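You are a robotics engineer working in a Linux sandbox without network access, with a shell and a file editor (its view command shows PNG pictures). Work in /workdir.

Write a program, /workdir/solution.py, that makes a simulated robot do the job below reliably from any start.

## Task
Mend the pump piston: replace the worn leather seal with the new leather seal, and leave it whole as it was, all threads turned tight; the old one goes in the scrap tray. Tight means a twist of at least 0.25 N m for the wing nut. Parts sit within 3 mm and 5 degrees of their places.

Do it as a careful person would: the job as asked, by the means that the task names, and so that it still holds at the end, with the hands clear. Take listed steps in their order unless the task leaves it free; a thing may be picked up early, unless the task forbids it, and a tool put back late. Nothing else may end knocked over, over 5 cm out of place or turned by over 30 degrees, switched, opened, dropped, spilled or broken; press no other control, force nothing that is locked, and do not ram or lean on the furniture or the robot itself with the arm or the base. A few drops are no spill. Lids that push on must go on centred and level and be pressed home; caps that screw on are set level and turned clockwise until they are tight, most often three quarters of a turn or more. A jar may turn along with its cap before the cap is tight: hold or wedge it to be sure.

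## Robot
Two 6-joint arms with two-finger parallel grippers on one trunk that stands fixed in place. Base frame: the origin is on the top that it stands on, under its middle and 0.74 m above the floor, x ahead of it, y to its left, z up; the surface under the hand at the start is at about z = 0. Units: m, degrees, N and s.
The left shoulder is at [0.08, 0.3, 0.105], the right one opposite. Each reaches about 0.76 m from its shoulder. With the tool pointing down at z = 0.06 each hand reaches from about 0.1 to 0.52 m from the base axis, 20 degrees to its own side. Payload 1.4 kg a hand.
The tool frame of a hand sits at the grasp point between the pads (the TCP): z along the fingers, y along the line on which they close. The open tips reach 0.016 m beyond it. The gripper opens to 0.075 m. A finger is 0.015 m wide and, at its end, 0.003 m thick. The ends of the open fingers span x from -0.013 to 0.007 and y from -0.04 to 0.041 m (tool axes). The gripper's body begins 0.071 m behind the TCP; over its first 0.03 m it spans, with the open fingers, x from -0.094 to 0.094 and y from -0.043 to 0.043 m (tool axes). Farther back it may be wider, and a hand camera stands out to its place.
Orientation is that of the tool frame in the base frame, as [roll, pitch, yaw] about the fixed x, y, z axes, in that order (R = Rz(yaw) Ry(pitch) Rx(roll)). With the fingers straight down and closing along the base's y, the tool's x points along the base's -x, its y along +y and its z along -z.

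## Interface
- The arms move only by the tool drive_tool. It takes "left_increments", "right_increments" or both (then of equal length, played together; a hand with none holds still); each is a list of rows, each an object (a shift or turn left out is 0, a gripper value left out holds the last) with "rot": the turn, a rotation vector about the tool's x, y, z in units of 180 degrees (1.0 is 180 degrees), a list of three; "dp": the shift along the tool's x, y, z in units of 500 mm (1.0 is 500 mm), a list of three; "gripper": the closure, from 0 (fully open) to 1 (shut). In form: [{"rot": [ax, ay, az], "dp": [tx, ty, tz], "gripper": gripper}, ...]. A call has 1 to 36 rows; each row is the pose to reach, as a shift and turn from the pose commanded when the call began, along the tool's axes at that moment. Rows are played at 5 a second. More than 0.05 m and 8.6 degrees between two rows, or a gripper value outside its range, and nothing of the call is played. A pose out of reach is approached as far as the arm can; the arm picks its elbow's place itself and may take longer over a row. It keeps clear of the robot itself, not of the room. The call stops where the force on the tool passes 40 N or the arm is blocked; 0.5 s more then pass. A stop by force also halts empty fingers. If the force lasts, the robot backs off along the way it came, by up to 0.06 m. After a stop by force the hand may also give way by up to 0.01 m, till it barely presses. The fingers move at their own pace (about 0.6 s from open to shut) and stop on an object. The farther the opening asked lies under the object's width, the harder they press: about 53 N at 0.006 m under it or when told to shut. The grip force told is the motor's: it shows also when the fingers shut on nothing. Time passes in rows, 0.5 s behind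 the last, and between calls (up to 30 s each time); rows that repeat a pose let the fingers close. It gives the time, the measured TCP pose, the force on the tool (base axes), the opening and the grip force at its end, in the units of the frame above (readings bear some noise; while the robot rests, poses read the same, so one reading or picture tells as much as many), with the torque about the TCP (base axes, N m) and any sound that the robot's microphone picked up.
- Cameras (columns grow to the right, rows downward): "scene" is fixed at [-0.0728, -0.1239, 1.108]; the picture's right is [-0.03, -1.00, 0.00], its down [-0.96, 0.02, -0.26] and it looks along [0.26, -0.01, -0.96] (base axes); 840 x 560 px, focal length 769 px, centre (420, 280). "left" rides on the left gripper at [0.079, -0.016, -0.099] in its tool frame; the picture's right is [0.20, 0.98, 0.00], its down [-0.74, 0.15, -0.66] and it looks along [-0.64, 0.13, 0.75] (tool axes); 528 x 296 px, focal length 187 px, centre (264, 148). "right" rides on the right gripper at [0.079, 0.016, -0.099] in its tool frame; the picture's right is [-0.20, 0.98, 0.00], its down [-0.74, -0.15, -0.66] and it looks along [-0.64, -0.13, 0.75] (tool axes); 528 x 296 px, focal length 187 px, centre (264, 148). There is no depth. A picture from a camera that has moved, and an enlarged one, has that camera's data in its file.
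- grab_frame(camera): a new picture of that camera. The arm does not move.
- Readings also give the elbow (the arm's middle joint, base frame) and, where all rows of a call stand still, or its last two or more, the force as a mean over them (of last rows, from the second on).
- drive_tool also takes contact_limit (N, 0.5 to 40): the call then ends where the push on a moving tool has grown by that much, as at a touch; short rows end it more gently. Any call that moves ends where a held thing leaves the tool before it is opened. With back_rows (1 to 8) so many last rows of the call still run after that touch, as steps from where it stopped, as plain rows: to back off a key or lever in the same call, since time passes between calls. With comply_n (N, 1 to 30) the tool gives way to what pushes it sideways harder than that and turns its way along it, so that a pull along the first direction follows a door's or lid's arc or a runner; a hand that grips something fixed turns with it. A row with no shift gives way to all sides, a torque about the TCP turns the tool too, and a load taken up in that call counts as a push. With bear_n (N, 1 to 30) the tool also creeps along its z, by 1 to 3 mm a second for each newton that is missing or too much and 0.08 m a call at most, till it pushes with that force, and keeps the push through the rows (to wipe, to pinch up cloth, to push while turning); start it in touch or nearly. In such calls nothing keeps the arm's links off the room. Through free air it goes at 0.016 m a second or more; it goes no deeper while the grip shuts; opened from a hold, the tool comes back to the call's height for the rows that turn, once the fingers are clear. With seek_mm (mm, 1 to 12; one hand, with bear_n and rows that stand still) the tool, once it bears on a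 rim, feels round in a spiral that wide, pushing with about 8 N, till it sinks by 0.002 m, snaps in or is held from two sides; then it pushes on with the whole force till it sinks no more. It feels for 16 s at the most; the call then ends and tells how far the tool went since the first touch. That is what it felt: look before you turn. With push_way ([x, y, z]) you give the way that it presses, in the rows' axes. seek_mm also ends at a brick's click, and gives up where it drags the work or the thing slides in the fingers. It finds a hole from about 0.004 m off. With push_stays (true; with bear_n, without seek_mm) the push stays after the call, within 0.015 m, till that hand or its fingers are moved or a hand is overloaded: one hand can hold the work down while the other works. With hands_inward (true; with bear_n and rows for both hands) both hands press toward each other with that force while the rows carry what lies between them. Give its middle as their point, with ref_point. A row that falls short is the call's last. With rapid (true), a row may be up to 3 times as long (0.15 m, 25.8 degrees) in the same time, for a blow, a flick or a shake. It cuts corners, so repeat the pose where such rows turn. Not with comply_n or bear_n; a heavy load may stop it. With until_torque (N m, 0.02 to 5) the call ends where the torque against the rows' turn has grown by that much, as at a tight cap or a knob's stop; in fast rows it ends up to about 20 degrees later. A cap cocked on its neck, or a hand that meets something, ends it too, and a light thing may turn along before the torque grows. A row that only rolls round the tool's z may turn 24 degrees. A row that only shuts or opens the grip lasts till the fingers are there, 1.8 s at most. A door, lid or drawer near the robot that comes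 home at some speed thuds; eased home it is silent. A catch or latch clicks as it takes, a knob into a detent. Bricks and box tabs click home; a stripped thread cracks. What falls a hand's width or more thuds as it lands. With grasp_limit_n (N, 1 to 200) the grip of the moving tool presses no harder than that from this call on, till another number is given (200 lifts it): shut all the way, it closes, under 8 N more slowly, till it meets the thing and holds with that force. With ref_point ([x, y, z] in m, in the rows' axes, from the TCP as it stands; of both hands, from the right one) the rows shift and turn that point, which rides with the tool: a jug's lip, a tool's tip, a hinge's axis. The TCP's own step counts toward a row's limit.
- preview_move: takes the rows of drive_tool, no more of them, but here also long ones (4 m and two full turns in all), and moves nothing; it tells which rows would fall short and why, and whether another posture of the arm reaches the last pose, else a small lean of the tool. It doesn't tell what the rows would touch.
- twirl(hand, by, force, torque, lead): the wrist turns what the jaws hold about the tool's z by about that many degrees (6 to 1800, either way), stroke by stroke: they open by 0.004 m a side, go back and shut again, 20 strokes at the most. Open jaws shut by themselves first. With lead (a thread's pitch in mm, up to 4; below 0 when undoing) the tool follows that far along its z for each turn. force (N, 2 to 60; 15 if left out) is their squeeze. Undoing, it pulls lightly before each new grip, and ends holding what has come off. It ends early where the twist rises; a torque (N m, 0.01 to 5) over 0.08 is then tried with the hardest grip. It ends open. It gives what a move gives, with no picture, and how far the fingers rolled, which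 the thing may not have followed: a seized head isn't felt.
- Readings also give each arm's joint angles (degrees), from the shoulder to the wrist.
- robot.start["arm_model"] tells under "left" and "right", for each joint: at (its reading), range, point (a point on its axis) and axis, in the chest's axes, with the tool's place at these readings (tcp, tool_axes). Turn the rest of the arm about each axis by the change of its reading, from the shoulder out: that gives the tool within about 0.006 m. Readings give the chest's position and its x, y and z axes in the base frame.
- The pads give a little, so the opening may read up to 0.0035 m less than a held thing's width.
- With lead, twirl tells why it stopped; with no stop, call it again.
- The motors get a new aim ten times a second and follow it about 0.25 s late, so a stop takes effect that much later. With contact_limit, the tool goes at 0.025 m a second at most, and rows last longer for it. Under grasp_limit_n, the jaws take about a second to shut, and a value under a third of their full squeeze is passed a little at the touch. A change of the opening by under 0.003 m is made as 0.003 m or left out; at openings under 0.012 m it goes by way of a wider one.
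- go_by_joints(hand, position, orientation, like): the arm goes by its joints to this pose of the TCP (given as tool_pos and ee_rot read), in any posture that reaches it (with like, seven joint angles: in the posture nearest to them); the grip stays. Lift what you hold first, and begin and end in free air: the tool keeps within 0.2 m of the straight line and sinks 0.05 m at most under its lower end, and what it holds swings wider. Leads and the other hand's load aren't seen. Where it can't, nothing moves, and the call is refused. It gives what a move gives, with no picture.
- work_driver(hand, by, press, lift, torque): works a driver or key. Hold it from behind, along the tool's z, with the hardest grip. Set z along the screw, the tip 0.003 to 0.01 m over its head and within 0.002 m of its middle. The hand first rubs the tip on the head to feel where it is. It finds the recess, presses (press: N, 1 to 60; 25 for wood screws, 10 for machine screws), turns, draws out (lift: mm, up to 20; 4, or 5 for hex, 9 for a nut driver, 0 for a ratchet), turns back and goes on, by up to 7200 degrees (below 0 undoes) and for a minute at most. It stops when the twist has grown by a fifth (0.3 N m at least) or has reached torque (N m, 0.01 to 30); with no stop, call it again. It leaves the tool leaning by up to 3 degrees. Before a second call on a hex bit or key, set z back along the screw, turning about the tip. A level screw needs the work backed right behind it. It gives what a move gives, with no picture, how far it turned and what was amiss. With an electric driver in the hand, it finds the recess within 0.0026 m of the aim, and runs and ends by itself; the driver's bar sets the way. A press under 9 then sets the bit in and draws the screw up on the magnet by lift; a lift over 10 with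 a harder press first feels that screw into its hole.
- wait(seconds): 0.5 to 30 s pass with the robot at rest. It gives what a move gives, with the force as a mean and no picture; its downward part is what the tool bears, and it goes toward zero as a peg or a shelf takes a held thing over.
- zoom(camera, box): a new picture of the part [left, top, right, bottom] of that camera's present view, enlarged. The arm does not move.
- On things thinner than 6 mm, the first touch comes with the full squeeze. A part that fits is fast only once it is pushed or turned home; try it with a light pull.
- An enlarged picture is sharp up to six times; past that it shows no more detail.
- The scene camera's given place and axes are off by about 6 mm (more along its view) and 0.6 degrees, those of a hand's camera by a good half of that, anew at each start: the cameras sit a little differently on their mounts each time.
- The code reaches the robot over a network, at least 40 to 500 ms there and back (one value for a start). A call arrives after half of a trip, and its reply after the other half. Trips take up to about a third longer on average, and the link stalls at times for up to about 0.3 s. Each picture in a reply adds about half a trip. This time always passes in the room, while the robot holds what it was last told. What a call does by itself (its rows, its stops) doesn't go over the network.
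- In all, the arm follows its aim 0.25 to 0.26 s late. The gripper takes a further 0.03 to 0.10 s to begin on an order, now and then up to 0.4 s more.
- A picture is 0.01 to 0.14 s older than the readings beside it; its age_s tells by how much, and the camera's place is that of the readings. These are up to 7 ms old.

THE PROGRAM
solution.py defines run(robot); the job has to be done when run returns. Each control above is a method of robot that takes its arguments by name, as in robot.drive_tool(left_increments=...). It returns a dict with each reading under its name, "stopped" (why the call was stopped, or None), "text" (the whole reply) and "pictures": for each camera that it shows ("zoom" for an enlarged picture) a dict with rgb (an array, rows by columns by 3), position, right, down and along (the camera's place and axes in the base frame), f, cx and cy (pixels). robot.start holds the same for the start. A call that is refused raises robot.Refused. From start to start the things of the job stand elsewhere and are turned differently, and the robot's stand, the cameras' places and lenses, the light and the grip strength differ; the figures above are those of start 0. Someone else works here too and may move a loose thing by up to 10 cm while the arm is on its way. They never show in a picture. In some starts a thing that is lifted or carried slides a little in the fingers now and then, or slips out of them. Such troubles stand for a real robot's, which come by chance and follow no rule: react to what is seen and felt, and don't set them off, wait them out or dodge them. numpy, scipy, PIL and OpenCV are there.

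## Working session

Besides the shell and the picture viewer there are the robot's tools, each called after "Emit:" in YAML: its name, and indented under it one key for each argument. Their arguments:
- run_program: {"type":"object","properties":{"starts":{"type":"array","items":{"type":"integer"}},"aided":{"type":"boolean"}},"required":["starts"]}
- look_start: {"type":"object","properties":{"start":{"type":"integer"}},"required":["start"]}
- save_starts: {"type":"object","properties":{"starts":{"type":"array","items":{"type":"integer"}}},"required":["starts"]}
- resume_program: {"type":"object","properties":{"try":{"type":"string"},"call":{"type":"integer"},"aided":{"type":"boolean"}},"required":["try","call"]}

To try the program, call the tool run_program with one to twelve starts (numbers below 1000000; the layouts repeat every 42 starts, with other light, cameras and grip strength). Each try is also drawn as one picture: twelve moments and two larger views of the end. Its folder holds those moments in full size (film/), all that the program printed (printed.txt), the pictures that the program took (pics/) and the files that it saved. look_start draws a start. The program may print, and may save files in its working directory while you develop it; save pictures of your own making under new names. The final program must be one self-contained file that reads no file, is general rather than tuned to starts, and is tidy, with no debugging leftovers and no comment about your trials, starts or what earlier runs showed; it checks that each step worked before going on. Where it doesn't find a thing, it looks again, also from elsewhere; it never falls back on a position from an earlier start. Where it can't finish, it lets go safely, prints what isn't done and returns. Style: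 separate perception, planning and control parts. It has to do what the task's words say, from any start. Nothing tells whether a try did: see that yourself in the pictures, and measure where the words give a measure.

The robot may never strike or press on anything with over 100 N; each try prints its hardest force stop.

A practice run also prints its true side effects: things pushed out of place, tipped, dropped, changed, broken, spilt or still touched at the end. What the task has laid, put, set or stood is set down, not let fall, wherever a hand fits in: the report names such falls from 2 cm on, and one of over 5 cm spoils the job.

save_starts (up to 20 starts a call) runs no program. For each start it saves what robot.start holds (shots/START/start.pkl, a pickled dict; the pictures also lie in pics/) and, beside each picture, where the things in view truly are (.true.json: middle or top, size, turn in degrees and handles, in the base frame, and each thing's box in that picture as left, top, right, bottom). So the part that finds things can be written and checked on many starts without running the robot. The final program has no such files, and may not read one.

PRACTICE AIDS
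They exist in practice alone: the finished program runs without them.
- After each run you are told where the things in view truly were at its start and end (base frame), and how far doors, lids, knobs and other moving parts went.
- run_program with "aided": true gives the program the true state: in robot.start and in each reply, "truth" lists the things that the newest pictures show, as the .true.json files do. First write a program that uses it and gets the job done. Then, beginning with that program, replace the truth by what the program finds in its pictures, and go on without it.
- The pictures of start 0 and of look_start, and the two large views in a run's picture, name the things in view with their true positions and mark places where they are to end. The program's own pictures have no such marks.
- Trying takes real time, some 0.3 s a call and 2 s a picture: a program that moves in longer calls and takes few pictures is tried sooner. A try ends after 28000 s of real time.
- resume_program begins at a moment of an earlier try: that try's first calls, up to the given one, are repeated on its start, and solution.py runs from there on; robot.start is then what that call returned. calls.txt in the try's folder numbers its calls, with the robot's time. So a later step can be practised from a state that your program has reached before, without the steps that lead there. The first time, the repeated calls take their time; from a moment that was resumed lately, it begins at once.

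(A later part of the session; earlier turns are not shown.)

```bash
cd /workdir && ls && wc -l src/*.py dev/*.py && cat build.sh && cat src/00_head.py src/10_geometry.py src/20_kinematics.py
```

```text
build.sh
dev
mont.py
pics
runs
shots
solution.py
src
start0
summ.py
view
    12 src/00_head.py
    84 src/10_geometry.py
   107 src/20_kinematics.py
   158 src/30_shapes.py
   122 src/40_things.py
    49 src/45_hand.py
   207 src/50_view.py
    65 src/55_finding.py
   209 src/60_planning.py
   173 src/70_control.py
   343 src/80_skills.py
   108 src/90_job.py
    42 dev/base.py
    22 dev/cal2.py
    17 dev/cal3.py
    15 dev/data.py
    15 dev/e1.py
    22 dev/e2.py
    33 dev/e3.py
    13 dev/e4.py
    28 dev/e5.py
    58 dev/fit0.py
    49 dev/geo1.py
    35 dev/geo2.py
    24 dev/geo3.py
    75 dev/harness.py
    30 dev/kin.py
    13 dev/lib.py
    10 dev/sheet.py
     5 dev/t.py
    23 dev/tips.py
    23 dev/tips2.py
    60 dev/x1.py
  2249 total
#!/bin/bash
# usage: build.sh [extra files appended]
cd /workdir; cat src/*.py "$@" > solution.py; python -c "
import ast;ast.parse(open('solution.py').read())"; python -m pyflakes solution.py 2>/dev/null | head; wc -l solution.py
"""Mend the pump piston: swap the worn leather seal for the new one."""

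import itertools
from dataclasses import dataclass
from functools import cache, cached_property

import cv2
import numpy as np
from scipy.optimize import least_squares
from scipy.spatial import ConvexHull
from scipy.spatial.transform import Rotation

# ======================================================================== geometry

MM = 1e-3
DEG = np.pi / 180
UP = np.array([0.0, 0.0, 1.0])


def unit(v):
    v = np.asarray(v, float)
    return v / np.maximum(np.linalg.norm(v, axis=-1, keepdims=True), 1e-12)


def turn(rotvec):
    return cv2.Rodrigues(np.asarray(rotvec, float).reshape(3, 1))[0]


def turn_z(angle):
    return turn([0.0, 0.0, angle])


def rotvec_of(rotation):
    return Rotation.from_matrix(rotation).as_rotvec()


def nearest_rotation(matrix):
    u, _, vt = np.linalg.svd(matrix)
    return u @ vt


def turn_between(a, b):
    """The shortest rotation that takes the direction a to the direction b."""
    a, b = unit(a), unit(b)
    axis = np.cross(a, b)
    if np.linalg.norm(axis) < 1e-9:
        axis = np.cross(a, [1.0, 0.0, 0.0] if abs(a[0]) < 0.9 else [0.0, 1.0, 0.0])
        return np.eye(3) if a @ b > 0 else turn(unit(axis) * np.pi)
    return turn(unit(axis) * np.arctan2(np.linalg.norm(axis), a @ b))


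def angle_between(a, b):
    return float(np.arccos(np.clip(unit(a) @ unit(b), -1.0, 1.0)))


def wrap(angle, period=2 * np.pi):
    return (angle + period / 2) % period - period / 2


def frame(rotation=None, position=(0.0, 0.0, 0.0)):
    pose = np.eye(4)
    if rotation is not None:
        pose[:3, :3] = rotation
    pose[:3, 3] = position
    return pose


def inverse(pose):
    return frame(pose[:3, :3].T, -pose[:3, :3].T @ pose[:3, 3])


def apply(pose, points):
    return np.asarray(points, float) @ pose[:3, :3].T + pose[:3, 3]


def shifted(pose, shift):
    return frame(pose[:3, :3], pose[:3, 3] + np.asarray(shift, float))


def difference(pose, reference):
    """Shift and rotation vector, in the outer frame's axes, from reference to pose."""
    return np.r_[pose[:3, 3] - reference[:3, 3], rotvec_of(pose[:3, :3] @ reference[:3, :3].T)]


def displaced(pose, change):
    return frame(turn(change[3:]) @ pose[:3, :3], pose[:3, 3] + change[:3])


def heading(vector):
    return float(np.arctan2(vector[1], vector[0]))


def along(angle):
    return np.array([np.cos(angle), np.sin(angle), 0.0])


class Chain:
    """Forward and inverse kinematics of one arm, in the terms of its readings."""

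    JOINTS = [0, 1, 3, 4, 5, 6]
    LEAST_ELBOW_BEND = 20 * DEG

    def __init__(self, start, side):
        model = start["arm_model"][side]
        chest = np.array(start["chest position"])
        self.rest = np.radians(model["at"])[self.JOINTS]
        self.limits = np.radians(model["range"])[self.JOINTS]
        self.limits[2, 0] = self.LEAST_ELBOW_BEND
        self.points = np.array(model["point"])[self.JOINTS] + chest
        self.axes = unit(np.array(model["axis"])[self.JOINTS])
        self.tool = frame(nearest_rotation(np.array(model["tool_axes"]).T), model["tcp"] + chest)
        self.base = self.points[0]
        out = unit(np.cross(self.axes[1], UP))
        wrist = self.points[5] + self.axes[5] * ((self.points[4] - self.points[5]) @ self.axes[5])
        self.wrist = apply(inverse(self.tool), wrist)
        corners = [complex((p - self.base) @ out, p[2]) for p in (*self.points[1:4], wrist)]
        self.shoulder = corners[0]
        self.links = np.diff(corners)
        self.heading = heading(out)

    def walk(self, joints):
        """The tool's pose, and each joint's point and axis."""
        rotation, shift = np.eye(3), np.zeros(3)
        points, axes = [], []
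        for point, axis, change in zip(self.points, self.axes, joints - self.rest):
            points.append(rotation @ point + shift)
            axes.append(rotation @ axis)
            rotation = rotation @ turn(axis * change)
            shift = points[-1] - rotation @ point
        return frame(rotation, shift) @ self.tool, np.array(points), np.array(axes)

    def pose(self, joints):
        return self.walk(joints)[0]

    def jacobian(self, joints):
        pose, points, axes = self.walk(joints)
        return np.vstack([np.cross(axes, pose[:3, 3] - points).T, axes.T])

    def joints(self, pose):
        """The elbow-up joint angles for a pose, or None where the links are too short."""
        pointing = pose[:3, 2]
        wrist = apply(pose, self.wrist)
        bearing = heading(wrist - self.base)
        out = along(bearing)
        hand = complex(pointing @ out, pointing[2])
        upper, fore, drop = np.abs(self.links)
        span = complex((wrist - self.base) @ out, wrist[2]) - drop * hand / abs(hand) - self.shoulder
        cosine = (upper ** 2 + abs(span) ** 2 - fore ** 2) / (2 * upper * abs(span))
        if abs(cosine) > 0.998:
            return None
        elbow = upper * span / abs(span) * np.exp(1j * np.arccos(cosine))
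        pitches = np.angle(self.links / np.array([elbow, span - elbow, hand]))
        change = np.zeros(6)
        change[0] = wrap(bearing - self.heading) * np.sign(self.axes[0, 2])
        change[1:4] = np.diff(np.r_[0.0, pitches])
        left = (turn(self.axes[0] * change[0]) @ turn(self.axes[1] * pitches[2])).T
        left = left @ pose[:3, :3] @ self.tool[:3, :3].T
        lean, roll = self.axes[4], self.axes[5]
        change[4] = np.arctan2(np.cross(roll, left @ roll) @ lean, roll @ left @ roll)
        change[5] = rotvec_of(turn(-lean * change[4]) @ left) @ roll
        return self.rest + change

    def room(self, joints):
        """How far the joint that is nearest to an end of its range stays from it."""
        if joints is None:
            return -np.inf
        return float(min((joints - self.limits[:, 0]).min(), (self.limits[:, 1] - joints).min()))


class Calibration:
    """Where the tool truly is at given joint readings, learnt from sightings of a known thing.

    Its errors are the joints' zeros, a shift of the arm's base, and a shift and turn of the tool."""

    SPREAD = np.r_[[2 * DEG] * 6, 15 * MM, 15 * MM, 5 * MM, [3 * MM] * 3, [0.4 * DEG] * 3]
    NOISE = np.r_[[0.8 * MM] * 3, [0.25 * DEG] * 3]

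    def __init__(self, chain):
        self.chain = chain
        self.errors = np.zeros(15)
        self.sightings = []

    def pose(self, joints, errors=None):
        errors = self.errors if errors is None else errors
        tool = self.chain.pose(joints + errors[:6]) @ displaced(np.eye(4), errors[9:])
        return shifted(tool, errors[6:9])

    def joints(self, pose):
        flange = shifted(pose, -self.errors[6:9]) @ inverse(displaced(np.eye(4), self.errors[9:]))
        joints = self.chain.joints(flange)
        return None if joints is None else joints - self.errors[:6]

    def learn(self, joints, seen_from_tool, true_pose):
        self.sightings.append((joints, seen_from_tool, true_pose))

        def misfit(scaled):
            misses = [difference(self.pose(angles, scaled * self.SPREAD) @ seen, true) / self.NOISE
                      for angles, seen, true in self.sightings]
            return np.concatenate([*misses, scaled])

        scaled = least_squares(misfit, self.errors / self.SPREAD, loss="soft_l1", f_scale=2, max_nfev=12).x
        self.errors = scaled * self.SPREAD
```

```bash
cd /workdir && cat src/30_shapes.py src/40_things.py src/45_hand.py
```

```text
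# ======================================================================== shapes
# A shape tells where its edges lie for an eye, which points it hides from that eye and how far
# points stay from it. Shapes are given in mm and answer in m.

SKIN = 0.25 * MM


def circle(radius, height):
    count = int(np.clip(2 * np.pi * radius / (2.5 * MM), 16, 60))
    angles = (np.arange(count) + 0.5) * 2 * np.pi / count
    cos, sin = np.cos(angles), np.sin(angles)
    return np.c_[radius * cos, radius * sin, np.full(count, height)], np.c_[-sin, cos, 0 * sin]


def segment(start, end):
    count = int(np.clip(np.linalg.norm(end - start) / (2.5 * MM), 2, 30))
    shares = (np.arange(count)[:, None] + 1) / (count + 1)
    return start + (end - start) * shares, np.tile(unit(end - start), (count, 1))


class Shape:
    def edges(self, eye):
        return []

    def hides(self, points, eye):
        return np.zeros(len(points), bool)

    def distance(self, points):
        return np.full(len(points), np.inf)

    def outline(self, eye):
        """Points and tangents of the edges that the shape itself leaves in sight."""
        points, tangents = (np.vstack(column) for column in zip(*self.edges(eye)))
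        seen = ~self.hides(points, eye)
        return points[seen], tangents[seen]


class Wire(Shape):
    """Edges along a row of corners."""

    def __init__(self, corners):
        corners = np.array(corners, float) * MM
        self.segments = [segment(a, b) for a, b in zip(corners, corners[1:])]

    def edges(self, eye):
        return self.segments


class Tube(Shape):
    """An upright ring or cylinder, whose radii are smaller by taper at its foot."""

    def __init__(self, inner, outer, low, high, taper=0.0):
        self.inner, self.outer, self.low, self.high = np.array([inner, outer, low, high]) * MM
        self.foot = self.outer - taper * MM
        self.slope = taper / (high - low)
        self.rings = [circle(self.outer, self.high), circle(self.foot, self.low)]
        if inner:
            self.rings.append(circle(self.inner, self.high))

    def edges(self, eye):
        grazing = (self.foot + self.slope * (eye[2] - self.low)) / max(np.hypot(*eye[:2]), MM)
        if abs(grazing) >= 1:
            return self.rings
        sides = [along(heading(eye) + sign * np.arccos(grazing)) for sign in (1, -1)]
        return self.rings + [segment(side * self.foot + UP * self.low,
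                                     side * self.outer + UP * self.high) for side in sides]

    def hides(self, points, eye):
        rays = eye - points
        rise = np.where(np.abs(rays[:, 2]) < 1e-9, 1e-9, rays[:, 2])
        bounds = (np.array([[self.low + SKIN], [self.high - SKIN]]) - points[:, 2]) / rise
        enter, leave = np.maximum(bounds.min(0), 0), np.minimum(bounds.max(0), 1)
        nearest = -(points * rays)[:, :2].sum(1) / np.maximum((rays[:, :2] ** 2).sum(1), 1e-12)
        stops = points + rays * np.array([enter, np.clip(nearest, enter, leave), leave])[..., None]
        radii = np.hypot(stops[..., 0], stops[..., 1]) + self.slope * (self.high - stops[..., 2])
        return (leave > enter) & (radii.min(0) < self.outer - SKIN) & (radii.max(0) > self.inner + SKIN)

    def distance(self, points):
        beside = np.hypot(points[:, 0], points[:, 1]) - self.outer
        beyond = np.maximum(self.low - points[:, 2], points[:, 2] - self.high)
        return np.maximum(beside, beyond)


class Block(Shape):
    """The convex hull of some corners. It has no edges to look for."""

    def __init__(self, corners):
        planes = ConvexHull(np.array(corners, float) * MM).equations
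        self.planes = np.unique(planes.round(7), axis=0)

    def heights(self, points):
        return points @ self.planes[:, :3].T + self.planes[:, 3]

    def hides(self, points, eye):
        near, far = self.heights(points) + SKIN, self.heights(eye) + SKIN
        crossing = near / np.where(np.abs(near - far) < 1e-12, 1e-12, near - far)
        enter = np.where(near > far, crossing, 0).max(1, initial=0)
        leave = np.where(near <= far, crossing, 1).min(1, initial=1)
        return enter < leave

    def distance(self, points):
        return self.heights(points).max(1)


def box(xs, ys, zs):
    return Block(list(itertools.product(xs, ys, zs)))


class Slab(Block):
    """A flat box with rounded edges, of which only the silhouette shows."""

    def __init__(self, half_x, half_y, height, rounding, corner=0.0):
        self.rounding, self.corner = rounding * MM, corner * MM
        self.half = np.array([half_x, half_y, height / 2]) * MM - self.rounding
        self.middle = UP * height / 2 * MM
        super().__init__((self.middle + self.half * list(itertools.product((-1, 1), repeat=3))) / MM)

    def edges(self, eye):
        found = []
        for length, side, level in itertools.product((0, 1), (-1, 1), (-1, 1)):
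            way = np.eye(3)[length]
            outward = np.eye(3)[1 - length] * side + UP * level
            centre = self.middle + self.half * outward
            sight = (eye - centre) * (1 - way)
            across = unit(np.cross(way, sight))
            normal = unit(across * np.sign(across @ outward) + sight * self.rounding / (sight @ sight))
            if (normal * outward).min() >= 0:
                centre, half = centre + normal * self.rounding, way * (self.half - self.corner)
                found.append(segment(centre - half, centre + half))
        return found

    def distance(self, points):
        return super().distance(points) - self.rounding


class Group(Shape):
    """Shapes that belong together, each given alone or with its pose."""

    def __init__(self, members):
        self.members = [m if isinstance(m, tuple) else (m, np.eye(4)) for m in members]

    def edges(self, eye):
        return [(apply(pose, points), tangents @ pose[:3, :3].T) for shape, pose in self.members
                for points, tangents in shape.edges(apply(inverse(pose), eye))]

    def hides(self, points, eye):
        hidden = super().hides(points, eye)
        for shape, pose in self.members:
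            hidden |= shape.hides(apply(inverse(pose), points), apply(inverse(pose), eye))
        return hidden

    def distance(self, points):
        least = super().distance(points)
        for shape, pose in self.members:
            least = np.minimum(least, shape.distance(apply(inverse(pose), points)))
        return least


# ======================================================================== the things

@dataclass(frozen=True)
class Colour:
    tint: tuple
    spread: tuple


GREEN = Colour((0.0, 0.0, 0.0), (0.04, 0.06, 0.5))
BLACK = Colour((0.12, 0.13, -0.5), (0.04, 0.06, 0.3))
WHITE = Colour((0.16, 0.09, 0.55), (0.05, 0.08, 0.25))
STEEL = Colour((0.19, 0.05, 0.0), (0.04, 0.06, 0.35))
BROWN = Colour((0.26, -0.05, -0.53), (0.06, 0.08, 0.3))
BRASS = Colour((0.39, -0.55, -0.3), (0.12, 0.22, 0.6))
TAN = Colour((0.47, -0.26, 0.05), (0.08, 0.11, 0.3))
RED = Colour((1.05, 0.0, -0.35), (0.25, 0.18, 0.4))


@dataclass(eq=False)
class Thing:
    """probes are colours, each with the points where it should show. symmetry is the turn after
    which the thing looks the same, 0 if it is round. grid is the step of a search for it."""

    name: str
    shape: Shape
    probes: list
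    symmetry: float
    grid: float
    least_colour = 0.4
    least_support = 0.4


@dataclass(eq=False)
class Part(Thing):
    """A thing that goes on the rod. seat is the height of its foot there, width is what the jaws
    close on, tips is how high over its foot they end, and squeeze is their force."""

    radius: float
    seat: float
    width: float
    tips: float
    opening: float
    squeeze: float


def lattice(xs, ys, zs):
    return np.array(list(itertools.product(xs, ys, zs)), float) * MM


def rounds(*radii_and_heights):
    return np.array([(along(angle) * radius + UP * height) * MM for radius, height in radii_and_heights
                     for angle in np.arange(10) * np.pi / 5])


def border(half_x, half_y, height):
    return np.vstack([lattice((-half_x, half_x), np.linspace(-0.7, 0.7, 4) * half_y, [height]),
                      lattice(np.linspace(-0.7, 0.7, 4) * half_x, (-half_y, half_y), [height])])


def bolt_head(x, y):
    rim = [(x + 5.9 * np.cos(a), y + 5.9 * np.sin(a)) for a in np.arange(7) * np.pi / 3]
    return Group([Wire([(*corner, 14) for corner in rim]),
                  Block([(*corner, z) for corner in rim for z in (10, 14)])])


def wing(side):
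    profile = [(9, 1), (16, 3), (24.3, 13), (24, 19), (20.5, 23), (14, 21), (9.7, 13)]
    faces = [[(x, side * y, z) for y, z in profile] for x in (-2, 2)]
    return Group([Block(faces[0] + faces[1]), Wire(faces[0]), Wire(faces[1])])


def on_board(shares, ys):
    """Points on the leaflet's sloping face, by their share of its height."""
    return np.array([(-96 + 136 * share, y, 265 * share) for share in shares for y in ys])


ROD_TOP = 127 * MM
WING_TIPS = 16 * MM
THREAD_LEAD = 1.5 * MM
TRAY_FLOOR = 4 * MM

PISTON = Thing("piston", Group([
    Slab(45, 65, 10, 3), *(bolt_head(x, y) for x in (-32, 32) for y in (-52, 52)),
    box((-26, 26), (-29, 29), (10, 37)), Tube(0, 5, 30, 126), Tube(0, 4, 126, 127),
    Tube(0, 28, 46, 52), Tube(0, 17.7, 52, 65), Tube(0, 28, 65, 72)]),
    [(BLACK, border(37, 57, 8)), (GREEN, border(62, 82, 5)), (BRASS, rounds((20, 80), (27, 60)))],
    symmetry=np.pi, grid=10 * MM)

TRAY = Thing("scrap tray", Slab(55, 65, 30, 2.5, corner=10),
             [(RED, np.vstack([border(47, 57, 15), rounds((20, 15))])), (GREEN, border(72, 82, 15))],
             symmetry=np.pi, grid=10 * MM)

TRAY_WALLS = Group([box((side * 50, side * 55), (-65, 65), (0, 30)) for side in (1, -1)]
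                   + [box((-55, 55), (side * 60, side * 65), (0, 30)) for side in (1, -1)])

BOARD = on_board((0, 1), (-210, 210))[[0, 1, 3, 2, 0]]
LEAFLET = Thing("leaflet", Group([Wire(BOARD), Block([*BOARD, (96, -210, 0), (96, 210, 0)])]),
                [(WHITE, on_board((0.06, 0.25, 0.5), np.linspace(-195, 195, 10)) * MM),
                 (GREEN, np.vstack([lattice([-115], np.linspace(-200, 200, 10), [0]),
                                    lattice((-85, -55), (-235, 235), [0])]))],
                symmetry=np.pi, grid=20 * MM)

SEAL_SHAPE = Group([Tube(26.6, 30, 3, 17, taper=1.3), Tube(5.6, 25.3, 0, 4)])
WORN_SEAL, NEW_SEAL = (
    Part(name, SEAL_SHAPE, [(colour, rounds((13, 9), (24, 9))), (GREEN, rounds((42, 9)))], 0, 5 * MM,
         radius=30 * MM, seat=72 * MM, width=60 * MM, tips=4 * MM, opening=75 * MM, squeeze=15)
    for name, colour in (("worn seal", BROWN), ("new seal", TAN)))

FOLLOWER = Part("follower", Group([Tube(5.6, 24.5, 0, 6), Tube(5.6, 12, 6, 26)]),
                [(BRASS, rounds((19, 4), (9, 15))), (GREEN, rounds((36, 4)))], 0, 5 * MM,
                radius=24.5 * MM, seat=76 * MM, width=24 * MM, tips=12 * MM, opening=38 * MM, squeeze=40)

SPACER = Part("spacer", Tube(5.6, 17, 0, 12),
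              [(WHITE, rounds((12, 9))), (GREEN, rounds((27, 6)))], 0, 4 * MM,
              radius=17 * MM, seat=102 * MM, width=34 * MM, tips=3 * MM, opening=54 * MM, squeeze=40)

NUT = Part("wing nut", Group([Tube(5, 10, 0, 12), wing(1), wing(-1)]),
           [(STEEL, np.vstack([rounds((7.5, 8)), lattice([0], (-20, -15, 15, 20), (12, 17))])),
            (GREEN, np.vstack([rounds((36, 8)), lattice((-19, 19), (-12, 0, 12), [6])]))], np.pi, 4 * MM,
           radius=25 * MM, seat=114 * MM, width=49 * MM, tips=6 * MM, opening=70 * MM, squeeze=40)


# ======================================================================== the hand
# Corners in the tool frame, in mm. A finger's y counts outward from its inner face.

OPEN = 75 * MM
DOWNWARD = np.diag([-1.0, 1.0, -1.0])
PAD = np.array([1.0, 0.0, 11.0]) * MM
KNUCKLE = [(-36, 0, -27), (-36, 12, -27), (10, 0, -27), (10, 14, -27)]
FINGER_TIP = [(7, 0, 15.7), (7, 2.7, 15.7), (-4.5, 0, 15.7), (-4.5, 2.7, 15.7),
              (-18, 0, 0), (-18, 5, 0), (8, 5.2, 0), *KNUCKLE]
FINGER_ROOT = [*KNUCKLE, *itertools.product((-94, 12), (0, 30), (-71, -55))]
FINGER_EDGES = [[(7, 2.7, 15), (7, 5.2, 0), (7, 7.2, -11)], [(7, 0, 15.7), (-4.5, 0, 15.7), (-18, 0, 0)]]
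HAND_BODY = [list(itertools.product(*spans)) for spans in (
    ((-94, 8), (-43, 43), (-101, -71)), ((-76, -12), (-32, 32), (-200, -101)),
    ((-12, 94), (-28, 28), (-120, -86)))]


def on_both_fingers(corners, gap):
    return [(np.array(corners, float) + [0, gap / MM / 2, 0]) * [1, side, 1] for side in (1, -1)]


def finger_edges(gap):
    return Group([Wire(corners) for edge in FINGER_EDGES for corners in on_both_fingers(edge, gap)])


def hand_blocks(gap):
    return [*on_both_fingers(FINGER_TIP, gap), *on_both_fingers(FINGER_ROOT, gap), *HAND_BODY]


def fingers_shape(gap):
    return Group([Block(corners) for corners in hand_blocks(gap)[:5]])


@cache
def hand_points(gap):
    """Points spread through the hand, for telling how near it comes to things."""
    corners = [np.array(block, float) for block in hand_blocks(gap)]
    between = [np.linspace(a, b, int(np.linalg.norm(b - a) / 10) + 2)
               for block in corners for a, b in itertools.combinations(block, 2)]
    points = np.vstack(corners + between)
    return points[np.unique(np.round(points / 14), axis=0, return_index=True)[1]] * MM


def grip_of(part, pitch):
    """The part's pose in the tool frame when it is taken with the fingers leaning by pitch."""
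    upright = turn([0, -pitch, 0]) @ DOWNWARD
    height = part.tips + 6 * MM * np.sin(pitch) + 4.7 * MM * np.cos(pitch)
    return inverse(frame(upright, UP * height - upright @ PAD))
```

```bash
cd /workdir && cat src/50_view.py src/55_finding.py
```

```text
# ======================================================================== perception

class View:
    """A picture, with the pose that its camera is taken to have."""

    def __init__(self, picture, pose=None):
        self.rgb = np.ascontiguousarray(picture["rgb"])
        self.size = np.array(self.rgb.shape[1::-1])
        self.focal = float(picture["f"])
        self.centre = np.array([picture["cx"], picture["cy"]], float)
        axes = np.column_stack([picture["right"], picture["down"], picture["along"]])
        self.pose = frame(nearest_rotation(axes), picture["position"]) if pose is None else pose
        self.smooth = cv2.GaussianBlur(self.rgb.astype(np.float32), (0, 0), 0.7)

    @property
    def eye(self):
        return self.pose[:3, 3]

    def project(self, points):
        """Pixel coordinates; what lies behind the camera lands far outside the picture."""
        local = apply(inverse(self.pose), points)
        pixels = self.centre + self.focal * local[..., :2] / np.maximum(local[..., 2:], MM)
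        return np.where(local[..., 2:] > MM, np.clip(pixels, -1e4, 1e4), -1e4)

    def ray(self, pixel):
        return unit(self.pose[:3, :3] @ np.r_[(pixel - self.centre) / self.focal, 1.0])

    def inside(self, pixels, margin=3):
        return ((pixels > margin) & (pixels < self.size - margin)).all(-1)

    def sample(self, pixels):
        grid = (pixels - 0.5).astype(np.float32)
        return cv2.remap(self.smooth, grid[..., 0], grid[..., 1], cv2.INTER_LINEAR,
                         borderMode=cv2.BORDER_REPLICATE)

    def normals(self, points, tangents):
        way = unit(self.project(points + 0.1 * MM * tangents) - self.project(points))
        return np.c_[-way[:, 1], way[:, 0]]

    @cached_property
    def edge_maps(self):
        """For twelve directions, how well each pixel shows an edge that faces that way."""
        blurred = cv2.GaussianBlur(self.smooth, (0, 0), 1.0)
        dx, dy = cv2.Sobel(blurred, -1, 1, 0) / 8, cv2.Sobel(blurred, -1, 0, 1) / 8
        slopes = [np.minimum(np.linalg.norm(dx * np.cos(angle) + dy * np.sin(angle), axis=2), 6)
                  for angle in np.arange(12, dtype=np.float32) * np.float32(np.pi / 12)]
        return [slopes[i] - 0.7 * slopes[(i + 6) % 12] for i in range(12)]

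    @cached_property
    def tints(self):
        """Each pixel's red-green, blue-green and brightness, as logarithms against the table's."""
        red, green, blue = np.moveaxis(np.log(self.smooth + 4), 2, 0)
        tints = np.dstack([red - green, blue - green, (red + green + blue) / 3])
        table = (tints[..., 0] < 0.03) & (tints[..., 0] + tints[..., 1] < -0.18)
        return tints - (np.median(tints[table], axis=0) if table.any() else 0.0)

    def likeness(self, colour, points):
        """From 0 to 1, how much each point shows a colour; unknown ones get a middling value."""
        pixels = self.project(points)
        inside = self.inside(pixels, 0)
        columns, rows = np.moveaxis(np.where(inside[..., None], pixels, 0).astype(int), -1, 0)
        apart = np.square((self.tints - colour.tint) / colour.spread).sum(2)
        return np.where(inside, 1 / (1 + (apart[rows, columns] / 4) ** 2), 0.3)

    def nearest_edges(self, pixels, normals, scale):
        """The offset along each normal to the likeliest edge near by, and its contrast."""
        steps = np.arange(-2 * scale - 3, 2 * scale + 3.01, 0.5)
        line = pixels[:, None] + normals[:, None] * steps[:, None]
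        tangents = np.c_[normals[:, 1], -normals[:, 0]][:, None]
        profile = sum(self.sample(line + tangents * aside) for aside in (-1.5, 0, 1.5)) / 3
        pairs = profile[:, 1:] + profile[:, :-1]
        slope = np.linalg.norm(pairs[:, 2:] - pairs[:, :-2], axis=2) / 2
        before, middle, after = slope[:, :-2], slope[:, 1:-1], slope[:, 2:]
        offsets = steps[2:-3] + 0.25
        merit = np.sqrt(np.minimum(middle, 25)) * np.exp(-0.5 * (offsets / scale) ** 2)
        merit *= (middle >= before) & (middle > after)
        best = np.arange(len(pixels)), merit.argmax(1)
        bend = np.minimum(before[best] - 2 * middle[best] + after[best], -1e-6)
        fine = 0.5 * np.clip(0.5 * (before[best] - after[best]) / bend, -1, 1)
        return offsets[best[1]] + fine, middle[best] * (merit[best] > 0)


class Camera:
    """One of the robot's cameras. Each view gets the pose that the caller takes it to have."""

    def __init__(self, robot, name):
        self.robot, self.name = robot, name
        self.whole = View(robot.start["pictures"][name])

    def picture(self, pose, points=None):
        """A new view, enlarged onto some points where they are given."""
        if points is None:
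            return View(self.robot.grab_frame(camera=self.name)["pictures"][self.name], pose)
        size = self.whole.size
        pixels = np.clip(self.whole.project(apply(self.whole.pose @ inverse(pose), points)), 0, size)
        half = size / 2 * np.clip((np.ptp(pixels, axis=0) / size).max(), 1 / 4, 1)
        middle = np.clip((pixels.min(0) + pixels.max(0)) / 2, half, size - half)
        corners = [int(round(edge)) for edge in (*(middle - half), *(middle + half))]
        picture = self.robot.zoom(camera=self.name, box=corners)["pictures"]["zoom"]
        return View(picture, pose)


@dataclass
class Match:
    pose: np.ndarray
    support: float
    seen: float


def edges_in_sight(view, shape, pose, cover):
    """The outline's points and tangents that should show, and what share of it they are."""
    points, tangents = shape.outline(apply(inverse(pose), view.eye))
    points, tangents = apply(pose, points), tangents @ pose[:3, :3].T
    seen = view.inside(view.project(points)) & ~cover.hides(points, view.eye)
    return points[seen], tangents[seen], float(seen.mean())


def slide(view, shape, pose, cover, reach):
    """Slides the outline over the picture by up to reach pixels; gives the best score and shift."""
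    points, tangents = shape.outline(apply(inverse(pose), view.eye))
    points, tangents = apply(pose, points), tangents @ pose[:3, :3].T
    normals = view.normals(points, tangents)
    facing = np.round(np.arctan2(normals[:, 1], normals[:, 0]) / (np.pi / 12)).astype(int) % 12
    scores = np.zeros((2 * reach + 1, 2 * reach + 1), np.float32)
    seen = ~cover.hides(points, view.eye)
    for corner, index in zip(np.floor(view.project(points[seen])).astype(int) - reach, facing[seen]):
        (left, top), (right, bottom) = np.clip([corner, corner + 2 * reach + 1], 0, view.size)
        if right > left and bottom > top:
            x, y = left - corner[0], top - corner[1]
            patch = view.edge_maps[index][top:bottom, left:right]
            scores[y:y + bottom - top, x:x + right - left] += patch
    row, column = np.unravel_index(scores.argmax(), scores.shape)
    return float(scores.max()), np.array([column, row]) - reach


def align(view, shape, pose, spread, cover, scales=(5, 3.5, 2.5, 2, 1.5, 1.2, 1.2)):
    """Draws the outline onto the picture's edges. spread is how far the pose may well be off."""
    start, stiffness = pose, 1 / np.square(spread)
    support = seen = 0.0
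    for scale in scales:
        points, tangents, seen = edges_in_sight(view, shape, pose, cover)
        if len(points) < 12:
            return Match(pose, 0.0, seen)
        pixels, normals = view.project(points), view.normals(points, tangents)
        offsets, contrast = view.nearest_edges(pixels, normals, scale)
        trust = np.minimum(contrast / 10, 1) * (contrast > 2)
        local = apply(inverse(pose), points)
        for _ in range(4):
            points = apply(pose, local)
            misses = offsets - ((view.project(points) - pixels) * normals).sum(1)
            weights = trust / (1 + (misses / (0.4 * scale)) ** 2)
            ahead = apply(inverse(view.pose), points)
            pull = np.c_[normals, -(normals * ahead[:, :2]).sum(1) / ahead[:, 2]]
            pull = pull * view.focal / ahead[:, 2:] @ view.pose[:3, :3].T
            jacobian = np.c_[pull, np.cross(points - pose[:3, 3], pull)]
            pose = displaced(pose, np.linalg.solve(
                jacobian.T * weights @ jacobian + np.diag(stiffness),
                jacobian.T * weights @ misses - stiffness * difference(pose, start)))
        support = float(np.mean(np.clip(contrast / 3 - 1, 0, 1) * np.exp(-(misses / 0.8) ** 4)))
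    return Match(pose, support, seen)


def match(view, shape, guesses, spread, cover=Shape(), reach=15 * MM, swing=False):
    """Fits a shape near the best of some guessed poses. With swing, the guesses are off because
    the camera points another way than it is taken to; else the thing itself stands elsewhere."""
    tried = []
    for pose in guesses:
        middle = apply(pose, shape.outline(apply(inverse(pose), view.eye))[0].mean(0))
        sight, pixel = middle - view.eye, view.project(middle)
        pixels = int(min(reach * view.focal / np.linalg.norm(sight), 150)) + 1
        score, shift = slide(view, shape, pose, cover, pixels)
        ray = view.ray(pixel + shift)
        if swing:
            pose = frame(turn_between(sight, ray), view.eye) @ shifted(pose, -view.eye)
        elif abs(ray[2]) > 0.1:
            pose = shifted(pose, ray * sight[2] / ray[2] - sight)
        tried.append((score, pose))
    tried.sort(key=lambda entry: -entry[0])
    return max((align(view, shape, pose, spread, cover) for _, pose in tried[:3]),
               key=lambda found: found.support)


def colour_score(view, thing, rotation, positions):
    """How well a thing's colours, and the table around it, show at each of some positions."""
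    shares = [view.likeness(colour, positions[:, None] + points @ rotation.T).mean(1)
              for colour, points in thing.probes]
    return np.prod(shares, axis=0) ** (1 / len(shares))


def sweep(view, thing, centre, radius, count=3):
    """The likeliest poses of a thing on the table around centre, by colour, with their scores."""
    steps = np.arange(-radius, radius + MM, thing.grid)
    spots = np.array(list(itertools.product(steps, steps, [0.0]))) + centre
    spots = spots[(np.linalg.norm(spots - centre, axis=1) <= radius) & (spots[:, 0] > 0.03)]
    spots = spots[view.inside(view.project(spots), -60)]
    if not len(spots):
        return []
    yaws = np.arange(-thing.symmetry / 2, thing.symmetry / 2 - DEG, 10 * DEG) if thing.symmetry else [0.0]
    scores = np.array([colour_score(view, thing, turn_z(yaw), spots) for yaw in yaws])
    found = []
    for _ in range(count):
        yaw, spot = np.unravel_index(scores.argmax(), scores.shape)
        found.append((float(scores.max()), frame(turn_z(yaws[yaw]), spots[spot])))
        scores[:, np.linalg.norm(spots - spots[spot], axis=1) < 5 * thing.grid] = 0
    return found


ON_TABLE = np.r_[20 * MM, 20 * MM, 3 * MM, 0.5 * DEG, 0.5 * DEG, 15 * DEG]


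def spread_of(thing, spread):
    """Keeps a round thing from turning about its own axis in a fit."""
    return spread if thing.symmetry else np.r_[spread[:5], 0.01 * DEG]


def turned(pose, angles):
    return [pose @ frame(turn_z(angle * DEG)) for angle in angles]


def around(pose, half, low, high):
    """The corners of an upright box around a pose, given in mm."""
    return pose[:3, 3] + lattice((-half, half), (-half, half), (low, high))


def candidates(view, thing, centre, radius, cover=Shape()):
    """Places on the table where a thing's colours show, with its shape fitted there, best first."""
    found = []
    for colour, guess in sweep(view, thing, centre, radius):
        if colour > thing.least_colour:
            fit = match(view, thing.shape, turned(guess, (-20, -10, -5, 0, 5, 10, 20) if thing.symmetry else [0]),
                        spread_of(thing, ON_TABLE), cover, reach=2.5 * thing.grid)
            colour = colour_score(view, thing, fit.pose[:3, :3], fit.pose[None, :3, 3])[0]
            found.append((colour * fit.support * min(1.0, 1.3 * fit.seen), fit))
    return sorted(found, key=lambda entry: -entry[0])


def sight_fingers(view, tool, gap):
    """The true pose of the tool, from its fingertips in a hand's view."""
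    sight = unit(tool[:3, 3] - view.eye)
    guesses = [shifted(tool, sight * depth * MM) for depth in range(-12, 13, 4)]
    return match(view, finger_edges(gap), guesses, np.r_[[5 * MM] * 3, [0.01 * DEG] * 3], reach=12 * MM)


def sight_piston(view, shape, expected, cover, rough):
    """The piston in a hand's view. With rough, the arm's own errors are still unknown."""
    if not rough:
        return match(view, shape, [expected], np.r_[[4 * MM] * 3, [0.6 * DEG] * 3], cover, 12 * MM, swing=True)
    sight = unit(expected[:3, 3] - view.eye)
    guesses = [pose for depth in (-30, -15, 0, 15, 30)
               for pose in turned(shifted(expected, sight * depth * MM), (-8, -4, 0, 4, 8))]
    return match(view, shape, guesses, np.r_[[20 * MM] * 3, [5 * DEG] * 3], cover, 55 * MM, swing=True)


def sight_on_rod(view, part, foot, heights, yaws, cover):
    """A part on the rod, whose foot is given, near one of some heights and headings."""
    guesses = [frame(turn_z(yaw), foot + UP * height) for height in heights for yaw in yaws]
    spread = np.r_[0.7 * MM, 0.7 * MM, 4 * MM, 1 * DEG, 1 * DEG, 10 * DEG]
    return match(view, part.shape, guesses, spread_of(part, spread), cover, reach=1 * MM)


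def sight_held(view, part, expected, tool, cover):
    """A part in the fingers, which may have slid or swivelled there."""
    pivot = apply(tool, PAD)
    spread = spread_of(part, np.r_[[4 * MM] * 3, [4 * DEG] * 3])
    fit = match(view, part.shape, [expected], spread, cover, reach=5 * MM)
    if fit.support > part.least_support + 0.1:
        return fit
    guesses = [frame(turn(tool[:3, 1] * swivel * DEG), pivot - UP * drop * MM) @ shifted(expected, -pivot)
               for swivel in range(-30, 31, 10) for drop in (-4, 0, 4, 8)]
    return max(fit, match(view, part.shape, guesses, spread, cover, reach=10 * MM), key=lambda m: m.support)
```

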